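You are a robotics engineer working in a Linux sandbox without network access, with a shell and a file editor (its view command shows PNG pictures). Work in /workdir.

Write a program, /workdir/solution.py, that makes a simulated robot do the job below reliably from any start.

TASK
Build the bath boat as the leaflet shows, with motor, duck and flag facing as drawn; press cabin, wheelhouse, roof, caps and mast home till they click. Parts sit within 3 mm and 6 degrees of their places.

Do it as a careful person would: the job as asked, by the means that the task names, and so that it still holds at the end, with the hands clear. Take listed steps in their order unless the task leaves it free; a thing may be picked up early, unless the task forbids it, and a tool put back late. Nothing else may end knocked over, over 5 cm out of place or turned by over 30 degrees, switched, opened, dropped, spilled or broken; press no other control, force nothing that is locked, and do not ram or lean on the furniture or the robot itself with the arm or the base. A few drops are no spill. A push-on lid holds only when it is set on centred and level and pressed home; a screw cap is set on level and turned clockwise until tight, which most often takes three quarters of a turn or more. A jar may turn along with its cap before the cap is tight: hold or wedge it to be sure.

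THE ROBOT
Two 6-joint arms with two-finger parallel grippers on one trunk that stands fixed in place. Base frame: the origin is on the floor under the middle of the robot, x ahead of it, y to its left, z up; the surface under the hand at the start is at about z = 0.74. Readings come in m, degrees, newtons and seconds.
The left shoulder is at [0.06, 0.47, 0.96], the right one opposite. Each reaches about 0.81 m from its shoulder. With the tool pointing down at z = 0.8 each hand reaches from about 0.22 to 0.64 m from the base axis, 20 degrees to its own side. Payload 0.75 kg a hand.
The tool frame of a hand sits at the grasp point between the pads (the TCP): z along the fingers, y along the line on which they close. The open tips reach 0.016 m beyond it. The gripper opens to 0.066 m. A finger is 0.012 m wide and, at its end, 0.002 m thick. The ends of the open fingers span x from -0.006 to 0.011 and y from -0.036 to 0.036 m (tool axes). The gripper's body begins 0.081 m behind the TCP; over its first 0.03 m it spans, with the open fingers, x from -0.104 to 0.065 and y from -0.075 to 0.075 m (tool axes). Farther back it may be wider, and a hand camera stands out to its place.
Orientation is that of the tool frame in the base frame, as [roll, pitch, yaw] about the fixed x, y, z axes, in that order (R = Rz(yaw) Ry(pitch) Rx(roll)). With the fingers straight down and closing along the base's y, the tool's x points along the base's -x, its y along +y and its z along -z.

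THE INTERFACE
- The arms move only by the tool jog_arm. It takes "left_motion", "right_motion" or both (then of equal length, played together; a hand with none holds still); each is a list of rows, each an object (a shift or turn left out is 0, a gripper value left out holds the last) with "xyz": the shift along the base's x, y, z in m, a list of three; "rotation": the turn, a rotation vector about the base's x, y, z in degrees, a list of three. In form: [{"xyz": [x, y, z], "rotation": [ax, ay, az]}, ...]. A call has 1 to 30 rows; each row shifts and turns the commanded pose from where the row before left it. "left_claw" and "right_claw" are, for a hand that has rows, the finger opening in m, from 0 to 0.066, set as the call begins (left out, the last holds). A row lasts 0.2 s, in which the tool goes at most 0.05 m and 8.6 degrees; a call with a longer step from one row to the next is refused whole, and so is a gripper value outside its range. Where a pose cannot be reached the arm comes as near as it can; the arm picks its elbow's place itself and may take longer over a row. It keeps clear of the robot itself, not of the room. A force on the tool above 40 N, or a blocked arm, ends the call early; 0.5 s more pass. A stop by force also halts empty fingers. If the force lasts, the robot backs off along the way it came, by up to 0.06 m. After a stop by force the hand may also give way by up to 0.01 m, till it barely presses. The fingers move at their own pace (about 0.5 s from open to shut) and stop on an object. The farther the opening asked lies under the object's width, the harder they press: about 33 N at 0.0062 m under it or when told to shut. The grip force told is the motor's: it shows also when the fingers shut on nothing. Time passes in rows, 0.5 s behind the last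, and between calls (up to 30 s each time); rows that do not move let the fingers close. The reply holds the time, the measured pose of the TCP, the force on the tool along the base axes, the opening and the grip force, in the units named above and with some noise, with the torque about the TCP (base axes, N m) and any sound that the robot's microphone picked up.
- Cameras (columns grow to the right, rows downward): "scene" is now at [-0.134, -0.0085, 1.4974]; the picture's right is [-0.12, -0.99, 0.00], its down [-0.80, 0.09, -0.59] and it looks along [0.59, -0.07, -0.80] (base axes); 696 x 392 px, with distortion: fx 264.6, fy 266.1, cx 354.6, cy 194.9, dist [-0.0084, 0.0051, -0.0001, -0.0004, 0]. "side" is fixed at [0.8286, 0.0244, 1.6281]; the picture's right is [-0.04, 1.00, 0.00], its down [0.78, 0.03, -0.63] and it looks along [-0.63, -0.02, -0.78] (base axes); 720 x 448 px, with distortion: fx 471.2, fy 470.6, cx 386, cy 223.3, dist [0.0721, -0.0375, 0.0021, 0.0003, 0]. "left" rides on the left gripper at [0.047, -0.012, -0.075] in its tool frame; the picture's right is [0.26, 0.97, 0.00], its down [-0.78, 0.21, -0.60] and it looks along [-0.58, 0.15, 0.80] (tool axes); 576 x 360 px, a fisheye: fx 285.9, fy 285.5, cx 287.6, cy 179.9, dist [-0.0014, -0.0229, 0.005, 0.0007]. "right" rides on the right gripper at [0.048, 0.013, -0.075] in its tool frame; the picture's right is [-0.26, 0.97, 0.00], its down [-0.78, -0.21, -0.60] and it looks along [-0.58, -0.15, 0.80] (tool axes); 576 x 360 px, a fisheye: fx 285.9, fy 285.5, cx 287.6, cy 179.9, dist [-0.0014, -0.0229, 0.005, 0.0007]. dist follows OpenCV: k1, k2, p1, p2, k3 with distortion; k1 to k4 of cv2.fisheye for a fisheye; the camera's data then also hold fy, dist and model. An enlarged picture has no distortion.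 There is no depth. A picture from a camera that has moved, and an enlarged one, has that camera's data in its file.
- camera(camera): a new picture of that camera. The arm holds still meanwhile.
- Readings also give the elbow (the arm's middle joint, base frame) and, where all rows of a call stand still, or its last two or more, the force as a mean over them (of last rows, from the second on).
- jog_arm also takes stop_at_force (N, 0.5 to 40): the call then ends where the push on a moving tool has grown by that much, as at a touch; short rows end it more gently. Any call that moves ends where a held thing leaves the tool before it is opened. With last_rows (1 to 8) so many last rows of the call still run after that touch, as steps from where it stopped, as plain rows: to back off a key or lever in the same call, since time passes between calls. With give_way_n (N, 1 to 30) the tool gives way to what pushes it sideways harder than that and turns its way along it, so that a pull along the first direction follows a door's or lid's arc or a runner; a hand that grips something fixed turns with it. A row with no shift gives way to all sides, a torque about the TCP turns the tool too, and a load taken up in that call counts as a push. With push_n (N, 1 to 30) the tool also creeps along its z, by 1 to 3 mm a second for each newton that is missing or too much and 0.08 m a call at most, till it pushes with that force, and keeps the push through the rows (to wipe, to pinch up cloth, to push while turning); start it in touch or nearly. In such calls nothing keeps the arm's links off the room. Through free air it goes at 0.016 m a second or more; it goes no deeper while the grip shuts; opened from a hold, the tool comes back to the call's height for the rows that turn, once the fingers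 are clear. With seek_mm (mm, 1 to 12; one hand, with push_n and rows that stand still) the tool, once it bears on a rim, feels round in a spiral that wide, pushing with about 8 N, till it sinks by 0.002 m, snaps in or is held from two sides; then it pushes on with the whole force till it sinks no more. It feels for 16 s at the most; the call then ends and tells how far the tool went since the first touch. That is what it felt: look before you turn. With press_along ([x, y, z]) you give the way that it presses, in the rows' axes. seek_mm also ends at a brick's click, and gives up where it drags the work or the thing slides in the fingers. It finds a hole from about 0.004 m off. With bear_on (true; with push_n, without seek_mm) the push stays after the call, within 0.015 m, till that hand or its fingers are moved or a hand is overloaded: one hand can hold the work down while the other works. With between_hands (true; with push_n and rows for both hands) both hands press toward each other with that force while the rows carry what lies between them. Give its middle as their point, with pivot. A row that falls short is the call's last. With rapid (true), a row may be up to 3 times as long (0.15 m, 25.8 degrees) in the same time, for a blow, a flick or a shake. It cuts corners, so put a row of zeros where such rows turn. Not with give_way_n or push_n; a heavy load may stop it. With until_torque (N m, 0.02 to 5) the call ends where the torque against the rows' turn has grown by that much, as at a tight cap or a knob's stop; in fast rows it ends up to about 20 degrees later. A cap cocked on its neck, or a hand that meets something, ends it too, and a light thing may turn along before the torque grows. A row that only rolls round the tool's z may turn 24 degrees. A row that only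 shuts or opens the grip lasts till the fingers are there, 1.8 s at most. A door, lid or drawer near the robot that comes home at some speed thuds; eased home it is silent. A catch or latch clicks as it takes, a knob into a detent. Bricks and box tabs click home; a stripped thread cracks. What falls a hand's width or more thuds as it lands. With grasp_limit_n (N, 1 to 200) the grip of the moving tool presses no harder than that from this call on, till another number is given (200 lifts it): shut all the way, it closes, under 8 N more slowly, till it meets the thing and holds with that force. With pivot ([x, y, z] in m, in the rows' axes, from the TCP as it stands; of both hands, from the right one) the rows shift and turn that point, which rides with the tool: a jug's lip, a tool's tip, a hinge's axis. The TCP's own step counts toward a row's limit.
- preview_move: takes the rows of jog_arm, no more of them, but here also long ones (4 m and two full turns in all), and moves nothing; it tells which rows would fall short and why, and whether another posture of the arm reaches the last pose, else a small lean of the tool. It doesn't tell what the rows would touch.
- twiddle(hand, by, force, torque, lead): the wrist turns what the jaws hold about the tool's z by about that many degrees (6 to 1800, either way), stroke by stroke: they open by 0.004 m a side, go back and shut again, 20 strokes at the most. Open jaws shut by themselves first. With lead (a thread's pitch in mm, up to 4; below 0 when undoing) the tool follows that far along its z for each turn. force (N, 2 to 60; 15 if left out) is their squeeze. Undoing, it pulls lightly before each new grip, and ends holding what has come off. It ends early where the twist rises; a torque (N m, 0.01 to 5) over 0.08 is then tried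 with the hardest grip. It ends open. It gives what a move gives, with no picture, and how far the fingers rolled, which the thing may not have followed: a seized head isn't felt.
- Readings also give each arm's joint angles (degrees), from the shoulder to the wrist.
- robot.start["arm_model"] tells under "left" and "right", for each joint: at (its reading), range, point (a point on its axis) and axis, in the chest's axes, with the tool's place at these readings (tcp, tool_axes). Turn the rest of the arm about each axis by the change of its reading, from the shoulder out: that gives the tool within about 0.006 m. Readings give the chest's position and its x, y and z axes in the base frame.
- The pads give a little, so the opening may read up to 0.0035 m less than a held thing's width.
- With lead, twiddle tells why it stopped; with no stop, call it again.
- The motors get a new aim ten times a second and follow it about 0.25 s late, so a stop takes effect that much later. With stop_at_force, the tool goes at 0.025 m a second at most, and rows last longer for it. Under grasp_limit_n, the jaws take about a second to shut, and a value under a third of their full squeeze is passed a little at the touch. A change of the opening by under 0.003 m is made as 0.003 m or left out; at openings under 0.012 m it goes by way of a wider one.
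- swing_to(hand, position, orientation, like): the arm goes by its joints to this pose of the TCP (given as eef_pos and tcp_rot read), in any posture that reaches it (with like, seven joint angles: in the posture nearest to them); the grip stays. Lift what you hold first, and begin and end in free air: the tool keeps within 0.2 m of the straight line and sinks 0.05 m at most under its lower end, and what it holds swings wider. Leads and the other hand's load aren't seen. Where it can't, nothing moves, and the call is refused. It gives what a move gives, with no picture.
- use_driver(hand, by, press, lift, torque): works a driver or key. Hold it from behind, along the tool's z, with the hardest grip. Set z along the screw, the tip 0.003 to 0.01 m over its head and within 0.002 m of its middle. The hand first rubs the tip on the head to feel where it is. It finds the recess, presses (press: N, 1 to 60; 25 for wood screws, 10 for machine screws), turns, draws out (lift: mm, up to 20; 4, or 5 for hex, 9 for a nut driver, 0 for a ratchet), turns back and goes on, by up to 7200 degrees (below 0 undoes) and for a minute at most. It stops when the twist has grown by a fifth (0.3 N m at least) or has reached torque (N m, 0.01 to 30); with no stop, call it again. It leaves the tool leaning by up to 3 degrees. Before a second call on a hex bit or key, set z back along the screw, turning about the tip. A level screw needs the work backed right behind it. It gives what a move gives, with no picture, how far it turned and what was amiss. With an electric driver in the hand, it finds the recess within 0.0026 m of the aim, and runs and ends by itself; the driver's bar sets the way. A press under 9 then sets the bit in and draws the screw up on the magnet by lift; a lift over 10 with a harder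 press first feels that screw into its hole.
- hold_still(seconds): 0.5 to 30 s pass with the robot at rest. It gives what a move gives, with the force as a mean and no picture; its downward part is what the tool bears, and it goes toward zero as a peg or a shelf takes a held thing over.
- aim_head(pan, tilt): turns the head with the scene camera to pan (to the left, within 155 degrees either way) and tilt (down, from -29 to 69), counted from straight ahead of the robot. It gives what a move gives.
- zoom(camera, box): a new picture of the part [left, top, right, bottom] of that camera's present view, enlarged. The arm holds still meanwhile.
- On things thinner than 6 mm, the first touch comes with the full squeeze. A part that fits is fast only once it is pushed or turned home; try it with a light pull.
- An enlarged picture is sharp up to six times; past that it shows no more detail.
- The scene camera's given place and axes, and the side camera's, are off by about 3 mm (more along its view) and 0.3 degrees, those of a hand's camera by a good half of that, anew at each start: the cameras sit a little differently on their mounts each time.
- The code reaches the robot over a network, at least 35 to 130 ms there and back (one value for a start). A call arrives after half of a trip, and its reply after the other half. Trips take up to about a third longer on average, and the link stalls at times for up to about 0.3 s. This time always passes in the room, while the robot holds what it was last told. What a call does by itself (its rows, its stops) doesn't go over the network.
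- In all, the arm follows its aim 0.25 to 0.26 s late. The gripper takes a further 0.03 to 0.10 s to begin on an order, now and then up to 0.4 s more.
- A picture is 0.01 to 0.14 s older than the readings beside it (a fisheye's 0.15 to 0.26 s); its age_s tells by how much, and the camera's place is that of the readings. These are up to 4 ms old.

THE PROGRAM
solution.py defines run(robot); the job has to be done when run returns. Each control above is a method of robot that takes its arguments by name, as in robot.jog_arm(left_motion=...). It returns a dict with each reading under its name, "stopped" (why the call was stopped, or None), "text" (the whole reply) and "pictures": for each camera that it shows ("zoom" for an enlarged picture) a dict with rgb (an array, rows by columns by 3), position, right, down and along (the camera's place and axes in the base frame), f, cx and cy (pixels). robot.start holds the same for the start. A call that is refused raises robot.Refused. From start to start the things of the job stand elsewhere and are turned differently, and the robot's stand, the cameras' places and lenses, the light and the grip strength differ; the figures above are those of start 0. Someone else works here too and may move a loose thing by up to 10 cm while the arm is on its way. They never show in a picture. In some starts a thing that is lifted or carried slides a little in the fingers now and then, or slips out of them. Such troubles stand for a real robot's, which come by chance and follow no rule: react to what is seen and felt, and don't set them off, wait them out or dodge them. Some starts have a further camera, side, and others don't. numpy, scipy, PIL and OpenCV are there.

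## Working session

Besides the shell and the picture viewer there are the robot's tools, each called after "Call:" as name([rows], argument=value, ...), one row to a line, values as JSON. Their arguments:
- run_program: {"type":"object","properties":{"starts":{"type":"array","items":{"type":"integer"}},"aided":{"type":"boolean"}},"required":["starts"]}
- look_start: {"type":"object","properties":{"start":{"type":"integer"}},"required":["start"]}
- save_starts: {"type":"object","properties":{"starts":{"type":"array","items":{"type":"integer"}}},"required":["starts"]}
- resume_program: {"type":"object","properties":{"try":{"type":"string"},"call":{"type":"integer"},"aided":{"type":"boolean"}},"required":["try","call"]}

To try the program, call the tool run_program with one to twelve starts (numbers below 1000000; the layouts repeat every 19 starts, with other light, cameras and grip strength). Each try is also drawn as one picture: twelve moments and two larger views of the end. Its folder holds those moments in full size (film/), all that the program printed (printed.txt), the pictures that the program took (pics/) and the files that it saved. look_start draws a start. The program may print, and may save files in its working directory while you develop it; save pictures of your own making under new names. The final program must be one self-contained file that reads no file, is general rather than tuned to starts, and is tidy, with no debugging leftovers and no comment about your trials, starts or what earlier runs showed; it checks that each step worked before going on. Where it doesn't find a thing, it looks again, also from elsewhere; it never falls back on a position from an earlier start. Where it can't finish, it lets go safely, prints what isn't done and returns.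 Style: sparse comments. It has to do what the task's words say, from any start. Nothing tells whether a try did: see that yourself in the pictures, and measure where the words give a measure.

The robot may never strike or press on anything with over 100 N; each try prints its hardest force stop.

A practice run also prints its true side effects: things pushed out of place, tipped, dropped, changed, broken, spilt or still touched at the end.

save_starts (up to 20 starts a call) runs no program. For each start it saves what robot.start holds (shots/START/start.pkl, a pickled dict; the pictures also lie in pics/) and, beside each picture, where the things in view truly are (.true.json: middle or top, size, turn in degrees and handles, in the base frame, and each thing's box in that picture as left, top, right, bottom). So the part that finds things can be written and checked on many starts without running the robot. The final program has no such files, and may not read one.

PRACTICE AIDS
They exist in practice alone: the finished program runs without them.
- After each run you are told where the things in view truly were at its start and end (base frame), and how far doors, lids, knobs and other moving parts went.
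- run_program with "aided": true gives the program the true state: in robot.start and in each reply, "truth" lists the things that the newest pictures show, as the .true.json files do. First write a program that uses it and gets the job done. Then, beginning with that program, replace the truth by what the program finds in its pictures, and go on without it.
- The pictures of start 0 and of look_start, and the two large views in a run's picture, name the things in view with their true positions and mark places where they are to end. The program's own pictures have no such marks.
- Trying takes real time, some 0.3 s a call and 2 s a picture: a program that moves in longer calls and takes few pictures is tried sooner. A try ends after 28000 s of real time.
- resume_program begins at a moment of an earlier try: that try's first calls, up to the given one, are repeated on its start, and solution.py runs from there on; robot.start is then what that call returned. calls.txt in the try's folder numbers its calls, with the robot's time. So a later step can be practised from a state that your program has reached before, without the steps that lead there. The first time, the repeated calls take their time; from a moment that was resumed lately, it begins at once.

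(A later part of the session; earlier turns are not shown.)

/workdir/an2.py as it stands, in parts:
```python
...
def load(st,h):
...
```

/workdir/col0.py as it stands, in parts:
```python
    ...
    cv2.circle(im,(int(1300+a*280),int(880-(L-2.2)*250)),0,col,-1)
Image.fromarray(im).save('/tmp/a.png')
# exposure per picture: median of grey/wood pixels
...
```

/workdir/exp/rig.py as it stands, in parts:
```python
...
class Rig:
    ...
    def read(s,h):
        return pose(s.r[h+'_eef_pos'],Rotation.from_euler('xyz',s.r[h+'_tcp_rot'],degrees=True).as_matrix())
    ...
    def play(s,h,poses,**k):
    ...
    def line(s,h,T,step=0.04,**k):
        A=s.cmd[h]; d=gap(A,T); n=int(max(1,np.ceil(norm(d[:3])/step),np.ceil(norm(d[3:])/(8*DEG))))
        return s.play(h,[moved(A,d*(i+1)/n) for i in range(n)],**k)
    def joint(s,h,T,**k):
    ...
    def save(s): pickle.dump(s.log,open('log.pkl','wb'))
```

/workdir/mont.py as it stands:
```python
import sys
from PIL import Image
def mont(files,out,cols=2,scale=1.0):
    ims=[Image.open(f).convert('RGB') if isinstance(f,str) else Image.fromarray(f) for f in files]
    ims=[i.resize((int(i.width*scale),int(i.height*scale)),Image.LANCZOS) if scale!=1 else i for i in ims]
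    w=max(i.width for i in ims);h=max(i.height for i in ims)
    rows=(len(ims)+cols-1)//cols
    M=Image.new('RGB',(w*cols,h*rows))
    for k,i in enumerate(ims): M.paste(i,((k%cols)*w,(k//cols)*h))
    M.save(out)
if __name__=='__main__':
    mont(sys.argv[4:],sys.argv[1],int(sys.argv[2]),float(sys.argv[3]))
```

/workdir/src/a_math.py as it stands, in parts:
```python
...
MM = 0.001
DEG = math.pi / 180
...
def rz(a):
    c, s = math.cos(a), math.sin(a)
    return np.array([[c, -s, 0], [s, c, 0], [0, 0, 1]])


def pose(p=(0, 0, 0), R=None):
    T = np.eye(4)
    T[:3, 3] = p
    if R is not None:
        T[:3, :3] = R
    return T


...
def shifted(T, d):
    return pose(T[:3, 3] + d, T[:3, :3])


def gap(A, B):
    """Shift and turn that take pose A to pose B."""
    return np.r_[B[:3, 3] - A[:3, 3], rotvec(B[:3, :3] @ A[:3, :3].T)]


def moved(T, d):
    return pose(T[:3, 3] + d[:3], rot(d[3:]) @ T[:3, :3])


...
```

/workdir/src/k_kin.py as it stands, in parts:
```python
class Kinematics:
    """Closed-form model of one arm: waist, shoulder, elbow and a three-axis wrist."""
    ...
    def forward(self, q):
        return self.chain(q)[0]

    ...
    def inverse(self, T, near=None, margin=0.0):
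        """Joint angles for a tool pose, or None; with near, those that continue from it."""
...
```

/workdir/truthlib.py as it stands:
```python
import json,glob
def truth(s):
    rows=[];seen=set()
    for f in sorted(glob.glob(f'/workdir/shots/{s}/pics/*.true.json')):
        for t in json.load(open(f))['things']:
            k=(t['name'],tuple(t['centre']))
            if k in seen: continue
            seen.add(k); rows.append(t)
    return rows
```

```bash
cd /workdir && cat > t.py <<'E'
from dev import *
L=pickle.load(open('runs/005_start4/log.pkl','rb'))
n=0
for e in L:
    if e[0]=='ctl':
        _,h,q,want,q1,lag,way,sag,slack,err,t=e
        print(h[0],'want',(want-q)/DEG,'got',(q1-q)/DEG,'lag',lag/DEG,'err',np.round(err[:3]*1000,1))
        n+=1
    elif e[0]=='hold': print('hold',e[2][:3]*1000,e[2][3:]/DEG)
    elif e[0]=='pic' and e[1]!='scene': print('pic')
    if n>57: break
print([e for e in L if e[0]=='jog'][20][5]['text'])
E
python t.py
```

```text
l want [-0.4   2.38  1.8   0.99 -5.45 -0.23] got [-0.06  2.25  2.14 -0.19 -4.61  0.29] lag [-0.64  0.53  0.16  1.68 -1.34 -1.02] err [ 2.3 -3.3  1.3]
l want [-0.34  0.13 -0.34  1.18 -0.84 -0.52] got [-0.45  0.01 -0.09  1.14 -1.26 -0.05] lag [-0.54  0.65 -1.09  1.58 -0.93 -1.25] err [ 0.7  0.9 -0.2]
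l want [ 0.1   0.12 -0.25  0.04  0.42 -0.48] got [ 0.43  0.03 -0.11 -0.02  0.61 -0.34] lag [-0.28  0.8  -1.23  1.4  -0.12 -1.39] err [-2.  -2.8  0.1]
l want [-0.33  0.09 -0.14  0.06 -0.2  -0.14] got [-0.39  0.1  -0.12 -0.03 -0.39 -0.26] lag [-0.62  0.86 -1.25  1.67 -0.81 -1.26] err [0.4 0.9 0. ]
l want [ 0.06 -0.01 -0.02  0.09  0.2   0.13] got [ 0.13  0.05 -0.01 -0.02  0.06  1.27] lag [-0.32  0.65 -1.01  1.8   0.09 -1.4 ] err [-0.5  0.   0.5]
l want [-0.07 -0.06 -0.01  0.11  0.13 -1.14] got [-0.05 -0.    0.05  0.24  0.42 -1.12] lag [-0.66  0.   -1.06  1.7  -0.2  -1.74] err [ 0.4 -1.4  1.3]
pic
hold [ 0.79 -1.19  1.31] [-0.4  -0.14  0.06]
l want [-0.36  0.57 -1.08  0.73  0.53 -0.98] got [-0.43  0.24 -0.57  1.08  0.18 -1.43] lag [-0.59  1.08 -1.76  1.35  0.14 -1.28] err [ 0.2 -0.8 -0.6]
l want [ 0.07  0.32 -0.51 -0.35  0.34  0.46] got [ 0.1   0.5  -0.75 -1.31  0.46  0.45] lag [-0.28  0.9  -1.52  1.31  0.02 -0.95] err [1.7 1.9 0.2]
l want [-0.03 -0.17  0.24  0.96 -0.12  0.01] got [ 0.03  0.11  0.3   0.77 -0.28  0.19] lag [-0.66 -0.17 -0.42  1.92 -0.67 -1.2 ] err [ 0.  -0.2  3. ]
pic
l want [ 0.29 -0.15  0.15 -1.27 -0.75  1.01] got [ 0.24  0.04  0.52 -1.2  -1.    1.26] lag [-0.31 -0.31 -0.79  1.32 -0.41 -1.2 ] err [ 0.9 -0.9  4. ]
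l want [ 0.05 -0.2  -0.37 -0.07  0.26 -0.25] got [ 0.07  0.01 -0.96 -0.15  1.11 -0.22] lag [-0.33 -0.53 -1.31  1.4  -0.51 -1.56] err [ 0.3 -0.1 -0.6]
l want [-0.02 -0.21  0.6   0.09 -0.85 -0.03] got [-0.02 -0.06  0.58  0.17 -0.89  0.02] lag [-0.65 -0.71 -0.54  1.89 -0.72 -1.51] err [-0.2 -0.2  1.4]
pic
l want [-0.14  0.3  -1.33  0.77  1.74  0.04] got [-0.16  0.03 -1.1   0.9   1.38 -0.19] lag [-0.63  0.85 -1.53  1.76 -0.14 -1.3 ] err [-0.6  0.3 -1.9]
l want [ 0.02  0.27 -0.22 -0.14  0.36  0.23] got [ 0.05  0.23 -0.19 -0.49  0.3   0.23] lag [-0.34  0.98 -1.56  1.58 -0.07 -1.21] err [ 0.4  0.5 -0.5]
l want [-0.03  0.05 -0.03  0.35  0.06 -0.  ] got [-0.02  0.03  0.04  0.43 -0.08 -0.07] lag [-0.65  1.   -1.63  1.82  0.07 -1.21] err [-0.4 -0.1  0.1]
pic
l want [ 0.17  0.42 -0.67 -0.51  0.65  0.27] got [ 0.11  0.74 -1.34 -0.21  1.29  0.08] lag [-0.29  0.68 -0.97  1.25 -0.6  -1.02] err [-0.3  0.3  0. ]
l want [ 0.06 -0.32  0.67 -0.3  -0.64  0.19] got [ 0.07  0.05  0.66 -0.38 -0.41  0.14] lag [-0.29 -1.22 -0.06  1.33 -1.26 -0.97] err [ 1. -1.  4.]
l want [-0.01 -0.37  0.01  0.08 -0.23  0.05] got [ 0.09 -0.07  0.43  0.15 -0.83  0.32] lag [-0.45 -1.52 -0.67  1.71 -0.67 -1.35] err [-0.7 -1.2  5.1]
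pic
l want [-0.28  0.17 -1.1   0.19  0.84 -1.1 ] got [-0.32 -0.   -0.61  0.29  0.76 -0.99] lag [-0.6   0.59 -1.46  1.6  -0.01 -1.43] err [ 1.1 -1.3  1. ]
l want [ 0.04  0.18 -0.49 -0.1   0.08 -0.11] got [ 0.02  0.03 -0.48 -0.17  0.19 -0.3 ] lag [-0.26  0.79 -1.46  1.26 -0.11 -1.23] err [ 0.4  0.2 -1.5]
l want [ 0.02  0.15 -0.    0.06 -0.11  0.19] got [ 0.17  0.21 -0.16 -0.02 -0.26  0.18] lag [-0.34  0.8  -1.06  1.71 -0.58 -0.8 ] err [-1.8  0.2 -0.5]
pic
l want [-0.15  0.21  0.44  0.05 -0.4   0.08] got [-0.09  0.18  0.68  0.04 -0.25  0.34] lag [-0.68  0.83 -0.5   1.63 -0.73 -1.23] err [ 0.4 -1.6  1.3]
l want [-0.06  0.31  0.03 -0.03 -0.69 -0.2 ] got [-0.05  0.49  0.26 -0.03 -0.86 -0.06] lag [-0.7   0.64 -0.74  1.66 -0.56 -1.36] err [ 0.4 -0.8  3.2]
pic
l want [-0.01  0.1   0.02 -0.04 -0.37 -0.07] got [-0.15  0.02  0.11  0.25 -0.51 -0.18] lag [-0.49  0.72 -1.05  1.4  -0.42 -1.08] err [ 0.4  0.5 -0.4]
l want [ 0.14  0.37  0.16 -0.32 -0.4   0.17] got [-0.01  0.49 -0.12 -0.22 -0.21  0.14] lag [-0.23  0.67 -0.45  1.26 -0.61 -0.82] err [ 0.8  1.2 -0.3]
pic
l want [ 0.15  0.18  0.52 -0.15 -0.72  0.1 ] got [ 0.13  0.26  0.14 -0.16 -0.26  0.24] lag [-0.17  0.59 -0.15  1.27 -1.07 -1.17] err [ 0.2  0.4 -1. ]
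l want [ 0.02  0.23  0.59 -0.03 -0.98 -0.08] got [ 0.11  0.08  1.02 -0.04 -1.53 -0.07] lag [-0.25  0.74 -0.58  1.38 -0.52 -1.1 ] err [-0.8 -0.5  0.4]
pic
l want [-0.08  0.46 -0.23 -0.03  0.03  0.06] got [-0.16  0.63 -0.81 -0.12  0.21  0.09] lag [-0.62  0.57 -1.05  1.5  -0.62 -1.19] err [-0.2  2.3 -1.6]
l want [ 0.08  0.16  0.77  0.05 -0.68  0.03] got [ 0.08  0.06  0.94  0.   -0.8   0.06] lag [-0.22  0.67 -0.51  1.5  -0.4  -1.25] err [ 0.2 -0.1 -0.2]
pic
l want [-0.72  0.18  3.02  3.43 -7.06 -3.06] got [-0.69  0.3   1.91  1.97 -5.04 -1.2 ] lag [-0.65  0.56  0.59  3.11 -2.42 -3.21] err [ 1.8  0.6 -2.1]
l want [-0.03 -0.11  1.11  1.46 -2.02 -1.86] got [-0.11  0.04  0.53  1.36 -1.65 -1.71] lag [-0.57 -1.76  1.17  3.21 -2.78 -3.36] err [-0.2  1.9 -1.5]
l want [ 0.08 -0.15  0.58  0.1  -0.37 -0.15] got [ 0.36 -0.04  0.94 -0.29 -0.74  0.41] lag [-0.45 -1.88  0.82  3.6  -2.41 -3.91] err [-1.1 -2.1  2.9]
l want [-0.28 -0.11 -0.36  0.39  0.37 -0.56] got [-0.27 -0.01 -0.32  0.55  0.67 -0.61] lag [-0.7  -1.98  0.18  3.21 -2.18 -3.51] err [ 0.3 -1.3  1.8]
l want [-0.01 -0.1  -0.03 -0.16 -0.3   0.05] got [-0.02 -0.08 -0.09 -0.15 -0.12 -0.12] lag [-0.63 -2.06  0.24  2.82 -2.7  -3.28] err [ 0.2 -0.2  0.2]
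l want [ 0.01 -0.02  0.06 -0.01 -0.17  0.17] got [-0.03 -0.21  0.26 -0.46 -0.69  0.49] lag [-0.59 -1.86  0.65  3.36 -2.18 -3.3 ] err [ 0.8  1.4 -1.5]
pic
hold [ 1.17  1.02 -2.24] [0.54 0.06 0.17]
l want [ 0.17  0.28  0.03 -0.55 -0.33  0.74] got [ 0.04  0.35  0.04 -0.6  -0.09  0.56] lag [-0.33  0.4   0.64  2.87 -2.42 -3.12] err [1.6 0.1 1.2]
l want [ 0.13 -0.07 -0.01  0.05 -0.24  0.18] got [ 0.3   0.06 -0.09 -0.29 -0.31  0.54] lag [-0.42 -2.02  0.63  3.24 -2.35 -3.48] err [-1.2 -0.4  0.7]
l want [-0.18 -0.13  0.08  0.34  0.07 -0.36] got [-0.31 -0.09  0.07  0.95  0.44 -1.48] lag [-0.54 -2.05  0.64  2.63 -2.27 -2.69] err [ 0.8 -0.7  0.9]
pic
l want [ 0.25  0.45 -0.35 -0.72 -0.38  0.11] got [ 0.18  0.12 -0.03 -1.24 -0.53  0.8 ] lag [-0.29  0.66 -0.17  3.06 -2.35 -3.28] err [ 1.8  0.4 -1.6]
l want [ 0.08  0.33 -0.32  0.52  0.15 -0.69] got [ 0.12  0.33 -0.03  0.39 -0.14 -0.53] lag [-0.34  0.66 -0.54  3.29 -1.92 -3.54] err [ 0.2 -0.7  1.3]
l want [-0.05  0.   -0.28  0.13  0.29 -0.16] got [-0.13  0.04 -0.64  0.53  0.26 -0.62] lag [-0.48  0.1  -0.27  2.89 -1.98 -3.08] err [-1.   1.6 -2. ]
pic
l want [-0.12 -0.12  0.17  0.24  0.46  0.19] got [-0.17 -0.25  0.26  0.26  0.51 -0.07] lag [-0.43 -1.78  0.39  2.88 -2.04 -2.62] err [ 0.6 -0.  -0.7]
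l want [ 0.05  0.13 -0.09 -0.01 -0.05  0.26] got [-0.    0.16  0.02 -0.05 -0.44  0.5 ] lag [-0.2   0.68 -0.41  2.89 -1.65 -2.88] err [0.3 0.9 0.3]
l want [ 0.05 -0.03 -0.11  0.03  0.39 -0.24] got [ 0.16  0.12 -0.12  0.06  0.19 -0.26] lag [-0.25 -1.95 -0.44  2.78 -1.83 -3.06] err [-1.1 -0.3  1.2]
pic
l want [ 0.1  -0.47  0.12 -1.72  0.41  1.71] got [ 0.14 -0.51  0.37 -1.73  0.11  1.63] lag [-0.29 -1.84  0.09  2.71 -1.53 -2.8 ] err [-0.  -0.5  0.7]
l want [-0.04  0.03 -0.25  0.01  0.3   0.08] got [ 0.01  0.    0.05 -0.03  0.27 -0.  ] lag [-0.51  0.7  -0.83  2.77 -1.5  -2.84] err [ 0.5 -1.4  1.5]
l want [-0.05  0.03 -0.29  0.04  0.03  0.08] got [-0.02  0.23 -0.79  0.1   0.61 -0.03] lag [-0.57  0.56 -0.33  2.67 -2.16 -2.82] err [-0.7  0.2 -0.2]
pic
l want [ 0.15 -0.14  0.49 -0.03 -0.19 -0.01] got [-0.02  0.05 -0.04  0.14  0.34 -0.12] lag [-0.31 -2.08  0.71  2.6  -2.31 -2.73] err [ 0.5  1.5 -0.5]
l want [ 0.16 -0.19  0.53 -0.17 -0.54  0.11] got [ 0.18 -0.11  0.19 -0.15  0.    0.19] lag [-0.29 -2.16  1.06  2.69 -2.56 -2.88] err [-0.3 -0.1 -0.4]
l want [-0.01 -0.08  0.34 -0.01 -0.54 -0.08] got [-0.02 -0.21  0.73  0.15 -1.05 -0.19] lag [-0.3  -2.03  0.67  2.58 -2.1  -2.74] err [ 0.1 -0.3  0.2]
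pic
l want [ 0.01  0.49 -0.21 -0.09 -0.04  0.02] got [-0.04  0.53 -0.22  0.17 -0.04 -0.67] lag [-0.28  0.55 -0.35  2.43 -1.96 -2.26] err [0.  0.1 0.2]
l want [ 0.05  0.34  0.19 -0.19 -0.53  0.61] got [ 0.01  0.34  0.19 -0.13 -0.36  0.1 ] lag [-0.25  0.54  0.67  2.49 -2.27 -2.38] err [ 0.5 -0.3  0.4]
pic
l want [ 0.04  0.37  0.15  0.01 -0.71  0.42] got [ 0.13  0.2   0.34 -0.43 -0.54  0.93] lag [-0.27  0.71  0.49  2.95 -2.44 -2.88] err [ 0.5 -1.1 -0.2]
l want [-0.09  0.55 -0.04  0.51 -0.69 -0.59] got [-0.04  0.63 -0.21  0.65 -0.69 -1.01] lag [-0.49  0.63 -0.36  2.52 -2.45 -2.7 ] err [-1.1  0.2 -0.3]
pic
l want [-0.05  0.31  0.31 -0.07 -0.53  0.32] got [ 0.    0.26  0.32 -0.81 -0.63  0.78] lag [-0.63  0.68  0.55  3.16 -2.34 -3.06] err [ 0.4  0.7 -0.6]
l want [-0.05  0.44  0.12  0.82 -0.42 -0.55] got [-0.03  0.48  0.1   0.23 -0.16  0.12] lag [-0.7   0.65  0.57  3.85 -2.6  -3.84] err [ 1.  -0.2  0.8]
pic
l want [-0.02  0.36  0.13  0.67 -0.76 -0.77] got [-0.12  0.41 -0.02  1.22 -0.66 -0.9 ] lag [-0.6   0.6   0.72  3.3  -2.7  -3.63] err [-0.2  0.5 -0.4]
l want [ 0.1   0.36  0.26 -0.46 -0.62  0.04] got [ 0.26  0.11  0.88 -1.4  -1.21  0.49] lag [-0.42  0.85  0.13  3.79 -2.11 -4.04] err [ 0.7 -1.   0.3]
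time_s: 34.6
left_eef_pos: [0.3982, -0.0301, 0.8607]
left_tcp_rot: [179.9, 18.2, 110.4]
left_contact_force: [-10.4, 13.5, -1.3]
left_wrist_torque: [-0.13, -0.13, 0.02]
left_width: 0.0661
left_finger_force: 0.0
left_joint angles: [54.4, 44.9, 0.0, 60.5, 5.5, 57.1, -17.4]
left_elbow: [0.208, 0.263, 1.13]
right_eef_pos: [0.2495, -0.5003, 1.0846]
right_tcp_rot: [179.0, -0.1, 179.9]
right_contact_force: [3.0, -0.8, -1.0]
right_wrist_torque: [-0.03, -0.05, -0.04]
right_width: 0.0661
right_finger_force: 0.0
right_joint angles: [-10.0, -31.3, 0.0, 114.2, 1.0, 97.4, -9.8]
right_elbow: [-0.043, -0.452, 1.247]
left joints allow a turn about the tool's z of: [150.0, -190.0]
chest position: [0.0001, 0.0003, 0.9601]
chest axes: [[1.0, 0.0, 0.0], [0.0, 1.0, 0.0], [0.0, 0.0, 1.0]]
head pan, tilt: [-0.1, 52.0]
```

```bash
cd /workdir && cat > t.py <<'E'
from dev import *
from scipy.optimize import least_squares
for run,st in(('005_start4',4),('005_start1',1)):
  L=pickle.load(open(f'runs/{run}/log.pkl','rb'));S=pickle.load(open(f'shots/{st}/start.pkl','rb'))
  for h in('left','right'):
    K=Kinematics(S['arm_model'][h],S['chest position'])
    J=[e[5] for e in L if e[0]=='jog' and e[1]==h]
    Q=np.array([np.radians(np.delete(r[h+'_joint angles'],2))*K.signs for r in J])
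    T=[pose(r[h+'_eef_pos'],Rotation.from_euler('xyz',r[h+'_tcp_rot'],degrees=True).as_matrix()) for r in J]
    base=(K.shoulder.copy(),K.upper,K.fore,K.hand,K.crook)
    def res(x):
        K.shoulder=base[0]+x[:3]*MM;K.upper=base[1]+x[3]*MM;K.fore=base[2]+x[4]*MM;K.hand=base[3]+x[5]*MM;K.crook=base[4]+x[6]*DEG
        return np.array([gap(K.forward(q),t)*([1000]*3+[1/DEG*5]*3) for q,t in zip(Q,T)]).ravel()
    r0=res(np.zeros(7)).reshape(-1,6)
    o=least_squares(res,np.zeros(7));r=o.fun.reshape(-1,6)
    print(h,np.round(base[1:],4),o.x,'before',r0.std(0)/[1,1,1,5,5,5],r0.mean(0),'after',r.std(0)/[1,1,1,5,5,5])
L=pickle.load(open('runs/005_start4/log.pkl','rb'))
h='left';S=pickle.load(open(f'shots/4/start.pkl','rb'));K=Kinematics(S['arm_model'][h],S['chest position'])
prev=None
for e in [e for e in L if e[0]=='jog' and e[1]==h][2:34]:
    r=e[5];q=np.radians(np.delete(r[h+'_joint angles'],2))*K.signs
    c=K.inverse(e[2],q)
    if prev is not None: print(len(e[3]),'dcmd',(c-prev[1])/DEG,'dq',(q-prev[0])/DEG,'lag',(c-q)/DEG,r[h+'_contact_force'])
    prev=q,c
E
python t.py
```

```text
left [0.31 0.3  0.2  0.2 ] [-0.02 -0.08 -0.06 -0.04 -0.01 -0.21  0.04] before [0.28 0.26 0.36 0.05 0.06 0.05] [-0.01 -0.08 -0.04 -0.2   0.04  0.13] after [0.27 0.26 0.36 0.05 0.06 0.05]
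right [0.31 0.3  0.2  0.2 ] [-0.08 -0.03  0.43 -0.21  0.17  0.17  0.01] before [0.27 0.23 0.34 0.05 0.06 0.05] [-0.01  0.02  0.02  0.1   0.02 -0.18] after [0.27 0.23 0.34 0.05 0.06 0.05]
left [0.31 0.3  0.2  0.2 ] [ 0.06 -0.13 -0.09 -0.04  0.09 -0.02 -0.03] before [0.26 0.28 0.39 0.06 0.05 0.05] [ 0.02 -0.09 -0.03 -0.06 -0.02  0.18] after [0.26 0.28 0.38 0.06 0.05 0.05]
right [0.31 0.3  0.2  0.2 ] [ 0.11  0.04 -0.04 -0.05 -0.2  -0.11  0.05] before [0.27 0.25 0.33 0.05 0.05 0.05] [ 0.07 -0.01 -0.09  0.03 -0.13 -0.22] after [0.27 0.25 0.33 0.05 0.05 0.05]
2 dcmd [-0.3   2.23  3.05  0.22 -4.86  0.  ] dq [-0.1  2.3  2.  -0.2 -4.5  0.3] lag [-0.65  0.54  0.2   1.68 -1.41 -1.04] [1.3, -1.0, 3.2]
1 dcmd [-0.34  0.13 -1.34  1.04 -0.84 -0.28] dq [-0.5  0.1 -0.2  1.2 -1.2 -0.1] lag [-0.49  0.57 -0.94  1.52 -1.05 -1.21] [-7.3, 12.0, -0.1]
1 dcmd [ 0.7   0.18 -0.25 -0.2   1.42 -0.48] dq [ 0.5  0.  -0.1  0.   0.6 -0.3] lag [-0.29  0.74 -1.09  1.32 -0.23 -1.39] [-4.6, 4.9, 0.5]
1 dcmd [-0.73  0.17 -0.14  0.24 -1.08 -0.14] dq [-0.4  0.1  0.  -0.1 -0.5 -0.3] lag [-0.62  0.81 -1.24  1.66 -0.81 -1.23] [-5.5, 7.3, 1.4]
1 dcmd [ 0.42 -0.16  0.23  0.11  0.96  1.13] dq [0.1 0.  0.  0.  0.1 1.3] lag [-0.3   0.65 -1.01  1.77  0.05 -1.4 ] [1.7, -3.2, 1.4]
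1 dcmd [-0.39 -0.65  0.    0.14  0.13 -1.46] dq [-0.1  0.   0.   0.3  0.4 -1.2] lag [-0.59 -0.   -1.01  1.61 -0.22 -1.66] [-0.4, 0.5, 0.4]
1 dcmd [-0.41  1.3  -1.24  0.75  0.51 -1.03] dq [-0.4  0.2 -0.5  1.   0.3 -1.3] lag [-0.59  1.1  -1.74  1.36 -0.01 -1.39] [-9.0, 13.7, 0.0]
1 dcmd [ 0.41  0.32 -0.51 -1.35  0.34  0.78] dq [ 0.1  0.6 -0.8 -1.3  0.4  0.4] lag [-0.29  0.82 -1.45  1.31 -0.07 -1.  ] [-10.5, 12.7, 0.1]
1 dcmd [-0.35 -0.97  1.39  1.38 -0.96 -0.07] dq [ 0.   0.   0.4  0.9 -0.3  0.1] lag [-0.63 -0.15 -0.46  1.79 -0.73 -1.17] [5.8, -7.5, 0.7]
1 dcmd [ 0.59 -0.1   0.15 -1.81 -0.75  1.26] dq [ 0.3  0.   0.5 -1.4 -1.   1.4] lag [-0.34 -0.25 -0.81  1.38 -0.48 -1.31] [5.7, -7.8, 1.2]
1 dcmd [ 0.05 -0.2  -1.49 -0.07  1.   -0.58] dq [ 0.   0.1 -1.   0.   1.  -0.3] lag [-0.3  -0.55 -1.29  1.32 -0.48 -1.59] [-4.6, 6.1, -3.5]
1 dcmd [-0.34 -0.25  1.36  0.66 -1.09  0.07] dq [ 0.  -0.1  0.6  0.1 -0.8  0. ] lag [-0.64 -0.7  -0.54  1.88 -0.77 -1.52] [6.2, -6.9, 0.4]
1 dcmd [-0.14  1.59 -2.09  0.77  1.96  0.02] dq [-0.2  0.  -1.1  0.9  1.4 -0.2] lag [-0.58  0.9  -1.53  1.74 -0.2  -1.29] [-9.2, 13.5, -0.8]
1 dcmd [ 0.34  0.35 -0.22 -0.66  0.36  0.32] dq [ 0.1  0.3 -0.2 -0.4  0.3  0.2] lag [-0.34  0.95 -1.55  1.48 -0.14 -1.17] [-7.6, 10.0, 0.8]
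1 dcmd [-0.33  0.05 -0.03  0.66  0.06 -0.07] dq [ 0.   0.  -0.1  0.3  0.   0. ] lag [-0.67  1.   -1.48  1.85 -0.08 -1.24] [-7.3, 11.4, -0.4]
1 dcmd [ 0.47  0.42 -0.68 -0.78  0.62  0.27] dq [ 0.1  0.7 -1.2 -0.2  1.2  0. ] lag [-0.3   0.72 -0.96  1.27 -0.65 -0.97] [-10.4, 13.5, -1.3]
1 dcmd [ 0.06 -1.85  1.57 -0.3  -1.07  0.19] dq [ 0.1  0.   0.7 -0.3 -0.5  0.2] lag [-0.33 -1.13 -0.09  1.26 -1.22 -0.97] [7.7, -12.2, -0.8]
1 dcmd [-0.07 -0.37 -0.18  0.53 -0.23 -0.07] dq [ 0.   0.   0.4  0.2 -0.7  0.3] lag [-0.4  -1.5  -0.68  1.59 -0.75 -1.34] [8.6, -11.1, -2.2]
1 dcmd [-0.47  2.11 -1.39  0.19  1.42 -1.07] dq [-0.3  0.  -0.6  0.2  0.7 -1. ] lag [-0.57  0.61 -1.47  1.58 -0.04 -1.41] [-8.3, 12.6, -1.6]
1 dcmd [ 0.36  0.22 -0.49 -0.51  0.08 -0.11] dq [ 0.1  0.1 -0.5 -0.2  0.3 -0.2] lag [-0.31  0.73 -1.46  1.27 -0.26 -1.32] [-4.7, 7.0, 1.2]
1 dcmd [ 0.09  0.23  0.24  0.43 -0.73  0.61] dq [ 0.1  0.1 -0.1  0.  -0.4  0.1] lag [-0.32  0.86 -1.12  1.7  -0.59 -0.82] [-4.8, 6.7, 2.3]
1 dcmd [-0.43  0.21  1.24 -0.04 -0.4  -0.08] dq [-0.1  0.2  0.7  0.1 -0.3  0.3] lag [-0.66  0.87 -0.58  1.56 -0.68 -1.2 ] [1.5, -2.1, 3.4]
1 dcmd [-0.06  0.31  0.03 -0.   -0.69 -0.2 ] dq [ 0.   0.5  0.2 -0.1 -0.7  0. ] lag [-0.72  0.67 -0.75  1.66 -0.68 -1.4 ] [1.5, -2.8, 3.3]
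1 dcmd [ 0.06  0.1  -0.21  0.   -0.37  0.1 ] dq [-0.2  0.1  0.   0.2 -0.6 -0.1] lag [-0.46  0.67 -0.96  1.46 -0.45 -1.2 ] [-1.5, 3.1, 3.0]
1 dcmd [ 0.24  0.44  0.48 -0.36 -0.4   0.4 ] dq [ 0.   0.4  0.  -0.2 -0.2  0.1] lag [-0.21  0.71 -0.48  1.3  -0.64 -0.9 ] [-2.4, 1.2, 2.9]
1 dcmd [ 0.19  0.18  0.44 -0.15 -0.72 -0.11] dq [ 0.1  0.3  0.1 -0.1 -0.2  0.2] lag [-0.13  0.59 -0.14  1.25 -1.16 -1.2 ] [-0.8, -0.2, 3.6]
1 dcmd [ 0.02  0.23  0.59  0.07 -0.98  0.  ] dq [ 0.2  0.1  0.9 -0.1 -1.5  0. ] lag [-0.3   0.72 -0.45  1.43 -0.64 -1.2 ] [1.4, -3.7, 3.4]
1 dcmd [-0.53  0.46 -1.28 -0.    0.11  0.  ] dq [-0.2  0.6 -0.7 -0.1  0.1  0. ] lag [-0.63  0.59 -1.02  1.53 -0.63 -1.2 ] [-10.2, 14.1, 1.1]
1 dcmd [ 0.48  0.16  1.47  0.   -0.58  0.  ] dq [ 0.1  0.1  0.9  0.  -0.7  0.1] lag [-0.26  0.64 -0.45  1.53 -0.52 -1.3 ] [-1.5, 0.6, 3.6]
2 dcmd [ 0.   -5.05 -6.3   0.52 11.32 -0.96] dq [ 0.1 -2.  -6.6  0.6 11.6 -1.3] lag [-0.36 -2.4  -0.15  1.45 -0.79 -0.97] [0.2, 0.1, -6.4]
7 dcmd [ -0.45  -8.07  21.33   9.72 -27.42  46.1 ] dq [ -0.1  -8.2  19.9   8.6 -25.4  47.2] lag [-0.71 -2.28  1.28  2.57 -2.82 -2.07] [10.0, -12.4, -2.3]
```

```bash
cd /workdir && sed -n '20,26p' runs/005_start4/calls.txt | cut -c1-400; cat > t.py <<'E'
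from dev import *
for run,st in(('005_start4',4),('005_start1',1)):
  L=pickle.load(open(f'runs/{run}/log.pkl','rb'));S=pickle.load(open(f'shots/{st}/start.pkl','rb'))
  for h in('left','right'):
    K=Kinematics(S['arm_model'][h],S['chest position'])
    print(run,h)
    grp=[]
    def flush():
        if len(grp)>5:
            a=np.array([g[0] for g in grp]);hi,lo=np.percentile(a,88,0),np.percentile(a,12,0);mid=(hi+lo)/2;q=grp[-1][1]
            d=gap(K.forward(q),K.forward(q+mid));R=K.forward(q)[:3,:3]
            print(' q',np.round(q/DEG),'mid',mid/DEG,'half',(hi-lo)/2/DEG,'dp',np.round(d[:3]*1000,1),'dr base',d[3:]/DEG,'tool',R.T@d[3:]/DEG)
        grp.clear()
    for e in [e for e in L if e[0]=='jog' and e[1]==h]:
        r=e[5];q=np.radians(np.delete(r[h+'_joint angles'],2))*K.signs
        c=K.inverse(e[2],q)
        if len(e[3])>3: flush()
        grp.append((c-q,q))
    flush()
E
python t.py
```

```text
20 11.1 s zoom
21 11.2 s zoom
22 15.5 s jog_arm
23 16.5 s jog_arm
24 17.4 s jog_arm
25 18.4 s jog_arm
26 19.2 s jog_arm
005_start4 left
 q [-54.  45.  56.  -5.  64.  16.] mid [-0.46  0.13 -0.9   1.51 -0.56 -1.19] half [0.18 0.74 0.57 0.24 0.49 0.22] dp [ 3.  -4.5  4.2] dr base [-0.33 -1.68  0.43] tool [-1.51 -0.92 -0.02]
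 q [-54.  36.  77.   3.  37.  63.] mid [-0.46 -0.69  0.17  2.91 -2.17 -3.11] half [0.18 1.39 0.59 0.37 0.47 0.43] dp [ 4.5 -5.2 10.4] dr base [-1.72 -2.46  0.91] tool [-3.12  0.02 -0.38]
 q [-58.  41.  65.   2.  55.  -2.] mid [-0.44 -0.26 -1.17  1.59 -0.01 -1.45] half [0.23 1.39 0.65 0.24 0.37 0.31] dp [ 3.1 -5.  10.2] dr base [-0.72 -1.67  0.52] tool [-1.12 -1.52 -0.19]
 q [-44.   9. 101.  -1.  72.  25.] mid [-0.78 -1.42  1.05  1.23 -1.48 -0.98] half [0.12 0.16 0.18 0.17 0.07 0.17] dp [-0.8 -0.7  4.1] dr base [-0.44 -2.14 -0.2 ] tool [-1.83 -1.19  0.2 ]
005_start4 right
 q [ 61.  26.  90. -24.  63.  60.] mid [-0.1   0.15 -0.89  0.17  0.41  0.06] half [0.13 1.05 0.49 0.2  0.3  0.28] dp [2.  2.4 3. ] dr base [ 0.38 -0.11 -0.38] tool [-0.21 -0.1   0.5 ]
 q [ 42.  21.  94.   0.  51. -81.] mid [ 0.5  -0.87  0.95 -1.76 -2.52  1.89] half [0.19 1.25 0.41 0.29 0.33 0.37] dp [3.3 2.4 4.3] dr base [ 0.82 -2.55 -0.56] tool [2.61 0.76 0.26]
 q [  40.   31.   75.    6.   62. -152.] mid [-0.09 -1.57  1.8   0.72 -3.21 -0.61] half [0.16 1.3  0.61 0.25 0.26 0.31] dp [2.3 2.8 7. ] dr base [ 2.28 -2.03 -0.07] tool [ 1.91  2.38 -0.14]
 q [ 44.   9. 101.   1.  71. -25.] mid [ 0.75 -1.36  0.61 -1.25 -0.58  1.44] half [0.05 0.1  0.09 0.15 0.12 0.09] dp [-1.3 -0.   6. ] dr base [ 0.08 -1.77 -0.27] tool [ 1.63 -0.72  0.27]
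005_start1 left
 q [ -44.   34.   98. -118.   24.   -6.] mid [ 0.52  0.2  -1.29  1.87  1.51 -1.23] half [0.16 1.08 0.54 0.66 0.33 0.55] dp [ 3.6 -3.5  7.9] dr base [-1.24 -0.63 -1.17] tool [0.21 1.69 0.64]
 q [-49.  36.  80. -15.  34. -36.] mid [-0.02  0.02 -1.57  0.8   0.77 -0.67] half [0.17 1.14 0.62 0.37 0.4  0.42] dp [ 4.2 -3.7  8.4] dr base [-0.34 -0.69  0.04] tool [ 0.33 -0.66  0.22]
 q [-54.  52.  44.  15.  72.  15.] mid [-0.39 -0.5  -0.86  1.62 -0.22 -1.19] half [0.19 1.44 0.6  0.24 0.43 0.32] dp [ 3.7 -3.5 12.2] dr base [-0.73 -2.17  0.54] tool [-1.92 -1.19 -0.66]
 q [-45.   8. 102.  -1.  72.  24.] mid [-0.4  -0.73  0.34  1.2  -1.11 -0.85] half [0.1  0.07 0.07 0.1  0.   0.14] dp [ 2.5 -0.6  3.1] dr base [-0.24 -1.87  0.05] tool [-1.65 -0.9  -0.05]
005_start1 right
 q [ 52.  43.  57. -10.  68. 107.] mid [-0.33 -0.45 -0.84  1.1  -0.17 -0.7 ] half [0.17 1.3  0.54 0.3  0.35 0.25] dp [2.5 3.6 9.2] dr base [ 1.64 -0.09  0.19] tool [-1.09  1.22  0.23]
 q [47. 41. 58. -0. 69. 71.] mid [-0.13 -0.11 -1.33  0.38  0.68 -0.2 ] half [0.19 1.4  0.53 0.2  0.35 0.19] dp [2.3 2.4 8.4] dr base [ 0.78 -0.27  0.01] tool [-0.82  0.06  0.06]
 q [47. 25. 95. -5. 35. 27.] mid [ 0.32  0.02 -0.96 -1.62  0.16  1.75] half [0.19 1.18 0.47 0.44 0.39 0.51] dp [3.8 3.5 5.7] dr base [ 0.19 -1.09 -0.47] tool [ 0.4  -1.12  0.19]
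 q [ 44.   9. 101.   1.  72. -25.] mid [ 0.67 -1.05  0.77 -1.25 -1.38  0.95] half [0.07 0.1  0.1  0.15 0.24 0.1 ] dp [0.5 0.9 3.1] dr base [ 0.3  -2.02  0.13] tool [ 1.77 -1.01 -0.12]
```

```bash
cd /workdir && cat > exp/tiny.py <<'E'


def run(robot):
    g=Rig(robot)
    try: main(g,robot)
    finally: g.save()
def main(g,robot):
    down=np.diag([-1.,1,-1])
    park={'left':pose([0.25,0.5,1.08],down),'right':pose([0.25,-0.5,1.08],down)}
    for h in park:
        g.line(h,shifted(g.cmd[h],[0,0,max(0,1.05-g.cmd[h][2,3])])); g.joint(h,park[h])
    h='left';K=g.kin[h]
    T=pose([0.30,0.02,0.93],rz(-1.0)@down)
    g.joint(h,T)
    def series(tag,d,n,pre,still=0):
        d=np.array(d,float)*[MM,MM,MM,DEG,DEG,DEG]
        if pre: g.play(h,[moved(g.cmd[h],d*pre*(i+1)/4) for i in range(4)])
        g.log.append(('mark',tag))
        for i in range(n): g.play(h,[moved(g.cmd[h],d)]*(1+still))
        g.log.append(('end',tag))
    series('z',[0,0,-.3,0,0,0],30,100)
    series('zero',[0,0,0,0,0,0],6,0)
    series('z1',[0,0,-1.5,0,0,0],16,0)
    u=np.array([0.88,0.47,0])
    series('tan',[*(u*.3),0,0,0],24,40)
    series('rad',[0.14,-0.26,0,0,0,0],24,70)
    series('rot',[0,0,0,*(u*.1)],24,50)
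    series('zs',[0,0,-.3,0,0,0],16,50,3)
    g.line(h,pose([0.27,0.02,0.80],rz(-1.0)@down),left_claw=0.0)
    g.log.append(('mark','touch'))
    for i in range(30):
        if not g.play(h,[shifted(g.cmd[h],[0,0,-.003])]*3): break
    g.log.append(('end','touch'))
    g.line(h,pose([0.27,0.02,0.80],rz(-1.0)@down))
    g.line(h,pose([0.27,0.02,0.765],rz(-1.0)@down))
    for f in(5,12,25):
        g.play(h,[g.cmd[h]]*10,push_n=f);print(g.r['text'][:400])
    g.line(h,shifted(g.cmd[h],[0,0,0.06]));print(g.r['text'][:100])
    g.line(h,shifted(g.read(h),[0,0,0.0]))
    g.line(h,shifted(g.cmd[h],[0,0,-0.08]),step=0.004,stop_at_force=6);print(g.r['text'][:500])
    g.play(h,[g.cmd[h]]*3);print(g.r['text'][:200])
    g.line(h,shifted(g.cmd[h],[0,0,0.06]));print(g.r['text'][:100])
E
cat src/a_math.py src/k_kin.py exp/rig.py exp/tiny.py > solution.py; python -c "import solution"
python - <<'E'
from truthlib import truth
for s in range(19):
    t=[x for x in truth(s) if 'hull' in x['name']][0]
    print(s,t['centre'],t['yaw'],end=' | ')
E
```

```text
0 [0.431, -0.016, 0.763] 97.0 | 1 [0.501, -0.048, 0.763] 120.0 | 2 [0.435, -0.126, 0.763] 162.0 | 3 [0.471, 0.05, 0.763] -104.0 | 4 [0.423, -0.094, 0.763] -150.0 | 5 [0.452, 0.015, 0.763] -126.0 | 6 [0.406, 0.029, 0.763] 105.0 | 7 [0.373, 0.024, 0.763] -85.0 | 8 [0.415, 0.067, 0.763] 110.0 | 9 [0.415, -0.034, 0.763] -9.0 | 10 [0.464, 0.044, 0.763] 115.0 | 11 [0.409, -0.047, 0.763] 171.0 | 12 [0.466, 0.024, 0.763] 101.0 | 13 [0.34, -0.08, 0.763] -104.0 | 14 [0.407, -0.09, 0.763] 78.0 | 15 [0.339, 0.02, 0.763] 159.0 | 16 [0.426, -0.117, 0.763] 74.0 | 17 [0.457, 0.022, 0.763] 1.0 | 18 [0.426, -0.05, 0.763] -124.0 | 
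```

Call:
run_program(starts=[1], aided=true)

```text
start 1: the program ran to its end; ended at 191 s after 183 calls; force stops 1, the hardest at 46 N; side effects: none; picture: runs/006_start1/film.png
truly, at the start (base frame, m): toy boat hull middle [0.501, -0.048, 0.763], turned 120.0 degrees; ballast weight middle [0.445, 0.139, 0.751], turned 173.0 degrees; clockwork motor middle [0.562, 0.182, 0.752], turned 64.0 degrees; paddle wheel middle [0.53, 0.287, 0.775], turned 56.0 degrees; upper deck middle [0.329, 0.348, 0.759], turned -97.0 degrees; duck captain middle [0.451, 0.22, 0.761], turned 68.0 degrees; boat funnel middle [0.423, -0.225, 0.766], turned -108.0 degrees; boat funnel middle [0.531, -0.359, 0.766], turned 65.0 degrees; toy life ring middle [0.357, -0.217, 0.75], turned -98.0 degrees; boat cabin middle [0.418, 0.338, 0.787], turned -97.0 degrees; wheelhouse middle [0.334, 0.179, 0.765], turned -86.0 degrees; wheelhouse roof middle [0.448, -0.451, 0.755], turned -137.0 degrees; funnel cap middle [0.508, -0.304, 0.754], turned 3.0 degrees; funnel cap middle [0.565, -0.416, 0.752], turned 109.0 degrees; flag mast middle [0.46, -0.339, 0.754], turned 117.0 degrees; boat parts board middle [0.418, 0.293, 0.747], turned -97.0 degrees
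truly, at the end (base frame, m): toy boat hull middle [0.501, -0.048, 0.763], turned 120.0 degrees; ballast weight middle [0.445, 0.139, 0.751], turned 173.0 degrees; clockwork motor middle [0.562, 0.182, 0.752], turned 64.0 degrees; paddle wheel middle [0.53, 0.287, 0.775], turned 56.0 degrees; upper deck middle [0.329, 0.348, 0.759], turned -97.0 degrees; duck captain middle [0.451, 0.22, 0.761], turned 68.0 degrees; boat funnel middle [0.423, -0.225, 0.766], turned -108.0 degrees; boat funnel middle [0.531, -0.359, 0.766], turned 65.0 degrees; toy life ring middle [0.357, -0.217, 0.75], turned -98.0 degrees; boat cabin middle [0.418, 0.338, 0.787], turned -97.0 degrees; wheelhouse middle [0.334, 0.179, 0.765], turned -86.0 degrees; wheelhouse roof middle [0.448, -0.451, 0.755], turned -137.0 degrees; funnel cap middle [0.508, -0.304, 0.754], turned 3.0 degrees; funnel cap middle [0.565, -0.416, 0.752], turned 109.0 degrees; flag mast middle [0.46, -0.339, 0.754], turned 117.0 degrees; boat parts board middle [0.418, 0.293, 0.747], turned -97.0 degrees
stopped stopped in row 3 (left hand): the force on the tool passed its limit at 46 N (the readings are from after the stop); the commanded pose is now the measured one
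time_s: 179.2
left_eef_pos: [0.2702, 0.0179, 0.7604]
left_tcp_rot: [-179.5, 0.7, 122.6]
left_contact_force: [-0.9, 4.2, 10.6]
left_mean force: [-1.37, 3.54, 8.49]
left_wrist_torque: [-0.04, 0.05, 0.01]
left_width: 0.0
left_finger_force: 0.0
left_joint angles: [64.9, 44.2, 0.0, 81.2, 0.6, 53.9, 7.2]
left_elbow: [0.1667, 0.2421, 1.1338]
right_eef_pos: [0.2494, -0.5012, 1.0872]
right_tcp_rot: [178.9,
time_s: 181.8
left_eef_pos: [0.2702, 0.0178, 0.7603]
left_tcp_rot: [-179.5, 0.7, 122.6]
left_contact_force: [-2.6, 6.4, 14.6]
left_mean force: [-2.73, 6.07, 15.2]
left_wrist_torque: [0.24, 0.16, -0.01]
left_width: 0.0
left_finger_force: 0.0
left_joint angles: [64.9, 44.2, 0.0, 81.2, 0.5, 53.9, 7.2]
left_elbow: [0.1667, 0.2421, 1.1338]
right_eef_pos: [0.2494, -0.5012, 1.0872]
right_tcp_rot: [178.9,
time_s: 184.4
left_eef_pos: [0.2702, 0.0176, 0.7602]
left_tcp_rot: [-179.5, 0.7, 122.6]
left_contact_force: [-6.6, 14.5, 27.6]
left_mean force: [-7.16, 16.25, 27.43]
left_wrist_torque: [0.45, 0.28, -0.04]
left_width: 0.0
left_finger_force: 0.0
left_joint angles: [64.9, 44.2, 0.0, 81.2, 0.5, 53.8, 7.2]
left_elbow: [0.1667, 0.2421, 1.1338]
right_eef_pos: [0.2494, -0.5012, 1.0872]
right_tcp_rot: [178
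time_s: 185.5
left_eef_pos: [0.2675, 0.0245, 0.7845]
left_tcp_rot: [-179.8, -1.5, 122.6]
left_contac
stopped stopped in row 5 (left hand): the force on the tool changed by as much as was asked; the commanded pose now lies on the row's line, as far along as the tool got
time_s: 188.1
left_eef_pos: [0.2679, 0.0201, 0.7604]
left_tcp_rot: [-179.5, -0.4, 122.5]
left_contact_force: [-0.7, 2.4, 2.8]
left_wrist_torque: [-0.21, -0.08, 0.03]
left_width: 0.0
left_finger_force: 0.1
left_joint angles: [65.0, 44.2, 0.0, 81.1, 0.7, 55.0, 7.1]
left_elbow: [0.1669, 0.242, 1.1329]
right_eef_pos: [0.2495, -0.5012, 1.0875]
right_tcp_rot: [178.9, 0.0, 180.0]
right_contact_force: [-0.4, 0.7, -0.4]
right_wrist_torque: [0.0, -0.03, 0.02]
right_width: 0.0659
right_finger_force: 0.0
ri
time_s: 189.3
left_eef_pos: [0.2679, 0.0201, 0.7604]
left_tcp_rot: [-179.5, -0.4, 122.5]
left_contact_force: [0.3, 0.7, 1.1]
left_mean force: [-0.29, 1.06, 1.46]
left_wrist_torque: [-0.05, 0.03, 0.0]

time_s: 190.3
left_eef_pos: [0.2666, 0.0241, 0.8041]
left_tcp_rot: [-179.7, -2.0, 122.5]
left_contac
```

```bash
cd /workdir && cat > t.py <<'E'
from dev import *
L=pickle.load(open('runs/006_start1/log.pkl','rb'));S=pickle.load(open(f'shots/1/start.pkl','rb'))
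h='left';K=Kinematics(S['arm_model'][h],S['chest position'])
G={};tag=None
for e in L:
    if e[0]=='mark': tag=e[1];G[tag]=[]
    elif e[0]=='end': tag=None
    elif tag and e[0]=='jog':
        r=e[5];T=pose(r[h+'_eef_pos'],Rotation.from_euler('xyz',r[h+'_tcp_rot'],degrees=True).as_matrix())
        q=np.radians(np.delete(r[h+'_joint angles'],2))*K.signs
        G[tag].append((T,q,e[2],r.get(h+'_mean force',r[h+'_contact_force'])))
B=rz(28*DEG)
W,H=450,300
im=np.full((H*4,W*4,3),255,np.uint8)
cols=[(255,0,0),(0,160,0),(0,0,255),(200,150,0),(0,180,180),(200,0,200)]
for k,(tag,v) in enumerate(G.items()):
    A=np.array([np.r_[gap(v[0][0],x[0])[:3]@B*1000,gap(v[0][0],x[0])[3:]@B/DEG*3] for x in v]);Q=np.array([(x[1]-v[0][1])/DEG for x in v])
    for j,(M,sc) in enumerate(((A,14),(Q,50))):
        if tag in('z1','touch'): sc/=3
        ox,oy=((2*k+j)%4)*W,((2*k+j)//4)*H
        for g in range(-10,11): cv2.line(im,(ox,int(oy+H/2-g*sc)),(ox+W-10,int(oy+H/2-g*sc)),(225,225,225)) if abs(g*sc)<H/2 else 0
        for c in range(6):
            pts=np.c_[ox+5+np.arange(len(M))*(W-20)/len(M),oy+H/2-np.clip(M[:,c]*sc,-H/2,H/2)].astype(np.int32)
            cv2.polylines(im,[pts],False,cols[c],1,cv2.LINE_AA)
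        cv2.putText(im,tag+(' tan rad z, rot*3',' joints')[j],(ox+5,oy+15),0,.5,(0,0,0))
Image.fromarray(im).save('/tmp/a.png')
for T,q,c,f in G['touch'][8:]: print(np.round(T[:3,3]*1000,1),np.round(gap(T,c)[:3]*1000,1),f,q/DEG)
E
python t.py
```

```text
[269.4  20.8 778.8] [ 0.6 -0.8 -5.8] [0.74, -0.75, 3.78] [-64.7  41.8  81.7  -1.1  56.3  -6.8]
[269.   20.9 775.8] [ 1.  -0.9 -5.8] [0.84, -1.28, 3.51] [-64.7  42.1  81.7  -1.1  56.   -6.8]
[269.2  21.1 772.7] [ 0.8 -1.1 -5.7] [0.71, -1.6, 3.43] [-64.7  42.5  81.8  -1.1  55.6  -6.8]
[269.2  20.7 770.5] [ 0.8 -0.7 -6.5] [1.11, -2.22, 3.65] [-64.7  42.7  81.8  -1.1  55.2  -6.8]
[269.2  21.  767.2] [ 0.8 -1.  -6.2] [0.54, -0.66, 3.46] [-64.7  43.1  81.8  -1.1  54.9  -6.8]
[269.1  21.1 764. ] [ 0.9 -1.1 -6. ] [1.06, -1.11, 3.64] [-64.7  43.4  81.9  -1.1  54.5  -6.8]
[268.6  21.9 760.3] [ 1.4 -1.9 -5.3] [0.13, 0.98, 6.01] [-64.7  43.8  81.9  -1.1  54.2  -6.8]
[268.6  21.9 760.3] [ 1.4 -1.9 -8.3] [0.98, 0.67, 10.84] [-64.7  43.8  81.9  -1.1  54.2  -6.8]
[268.6  21.8 760.2] [  1.4  -1.8 -11.2] [-0.57, 3.25, 15.3] [-64.7  43.8  81.9  -1.1  54.2  -6.8]
[268.6  21.8 760.2] [  1.4  -1.8 -14.2] [-2.15, 6.75, 19.7] [-64.7  43.8  81.9  -1.1  54.1  -6.8]
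[268.7  21.7 760.2] [  1.3  -1.7 -17.2] [-3.36, 9.14, 24.27] [-64.7  43.8  82.   -1.1  54.1  -6.8]
[268.7  21.7 760.1] [  1.3  -1.7 -20.1] [-5.13, 12.29, 28.52] [-64.7  43.8  82.   -1.1  54.   -6.8]
[268.7  21.6 760.1] [  1.3  -1.6 -23.1] [-6.68, 15.73, 32.66] [-64.7  43.8  82.   -1.1  54.   -6.8]
[269.5  22.  760.6] [  0.5  -2.  -26.6] [-7.19, 17.63, 35.68] [-64.7  43.7  82.   -0.8  54.1  -7. ]
```

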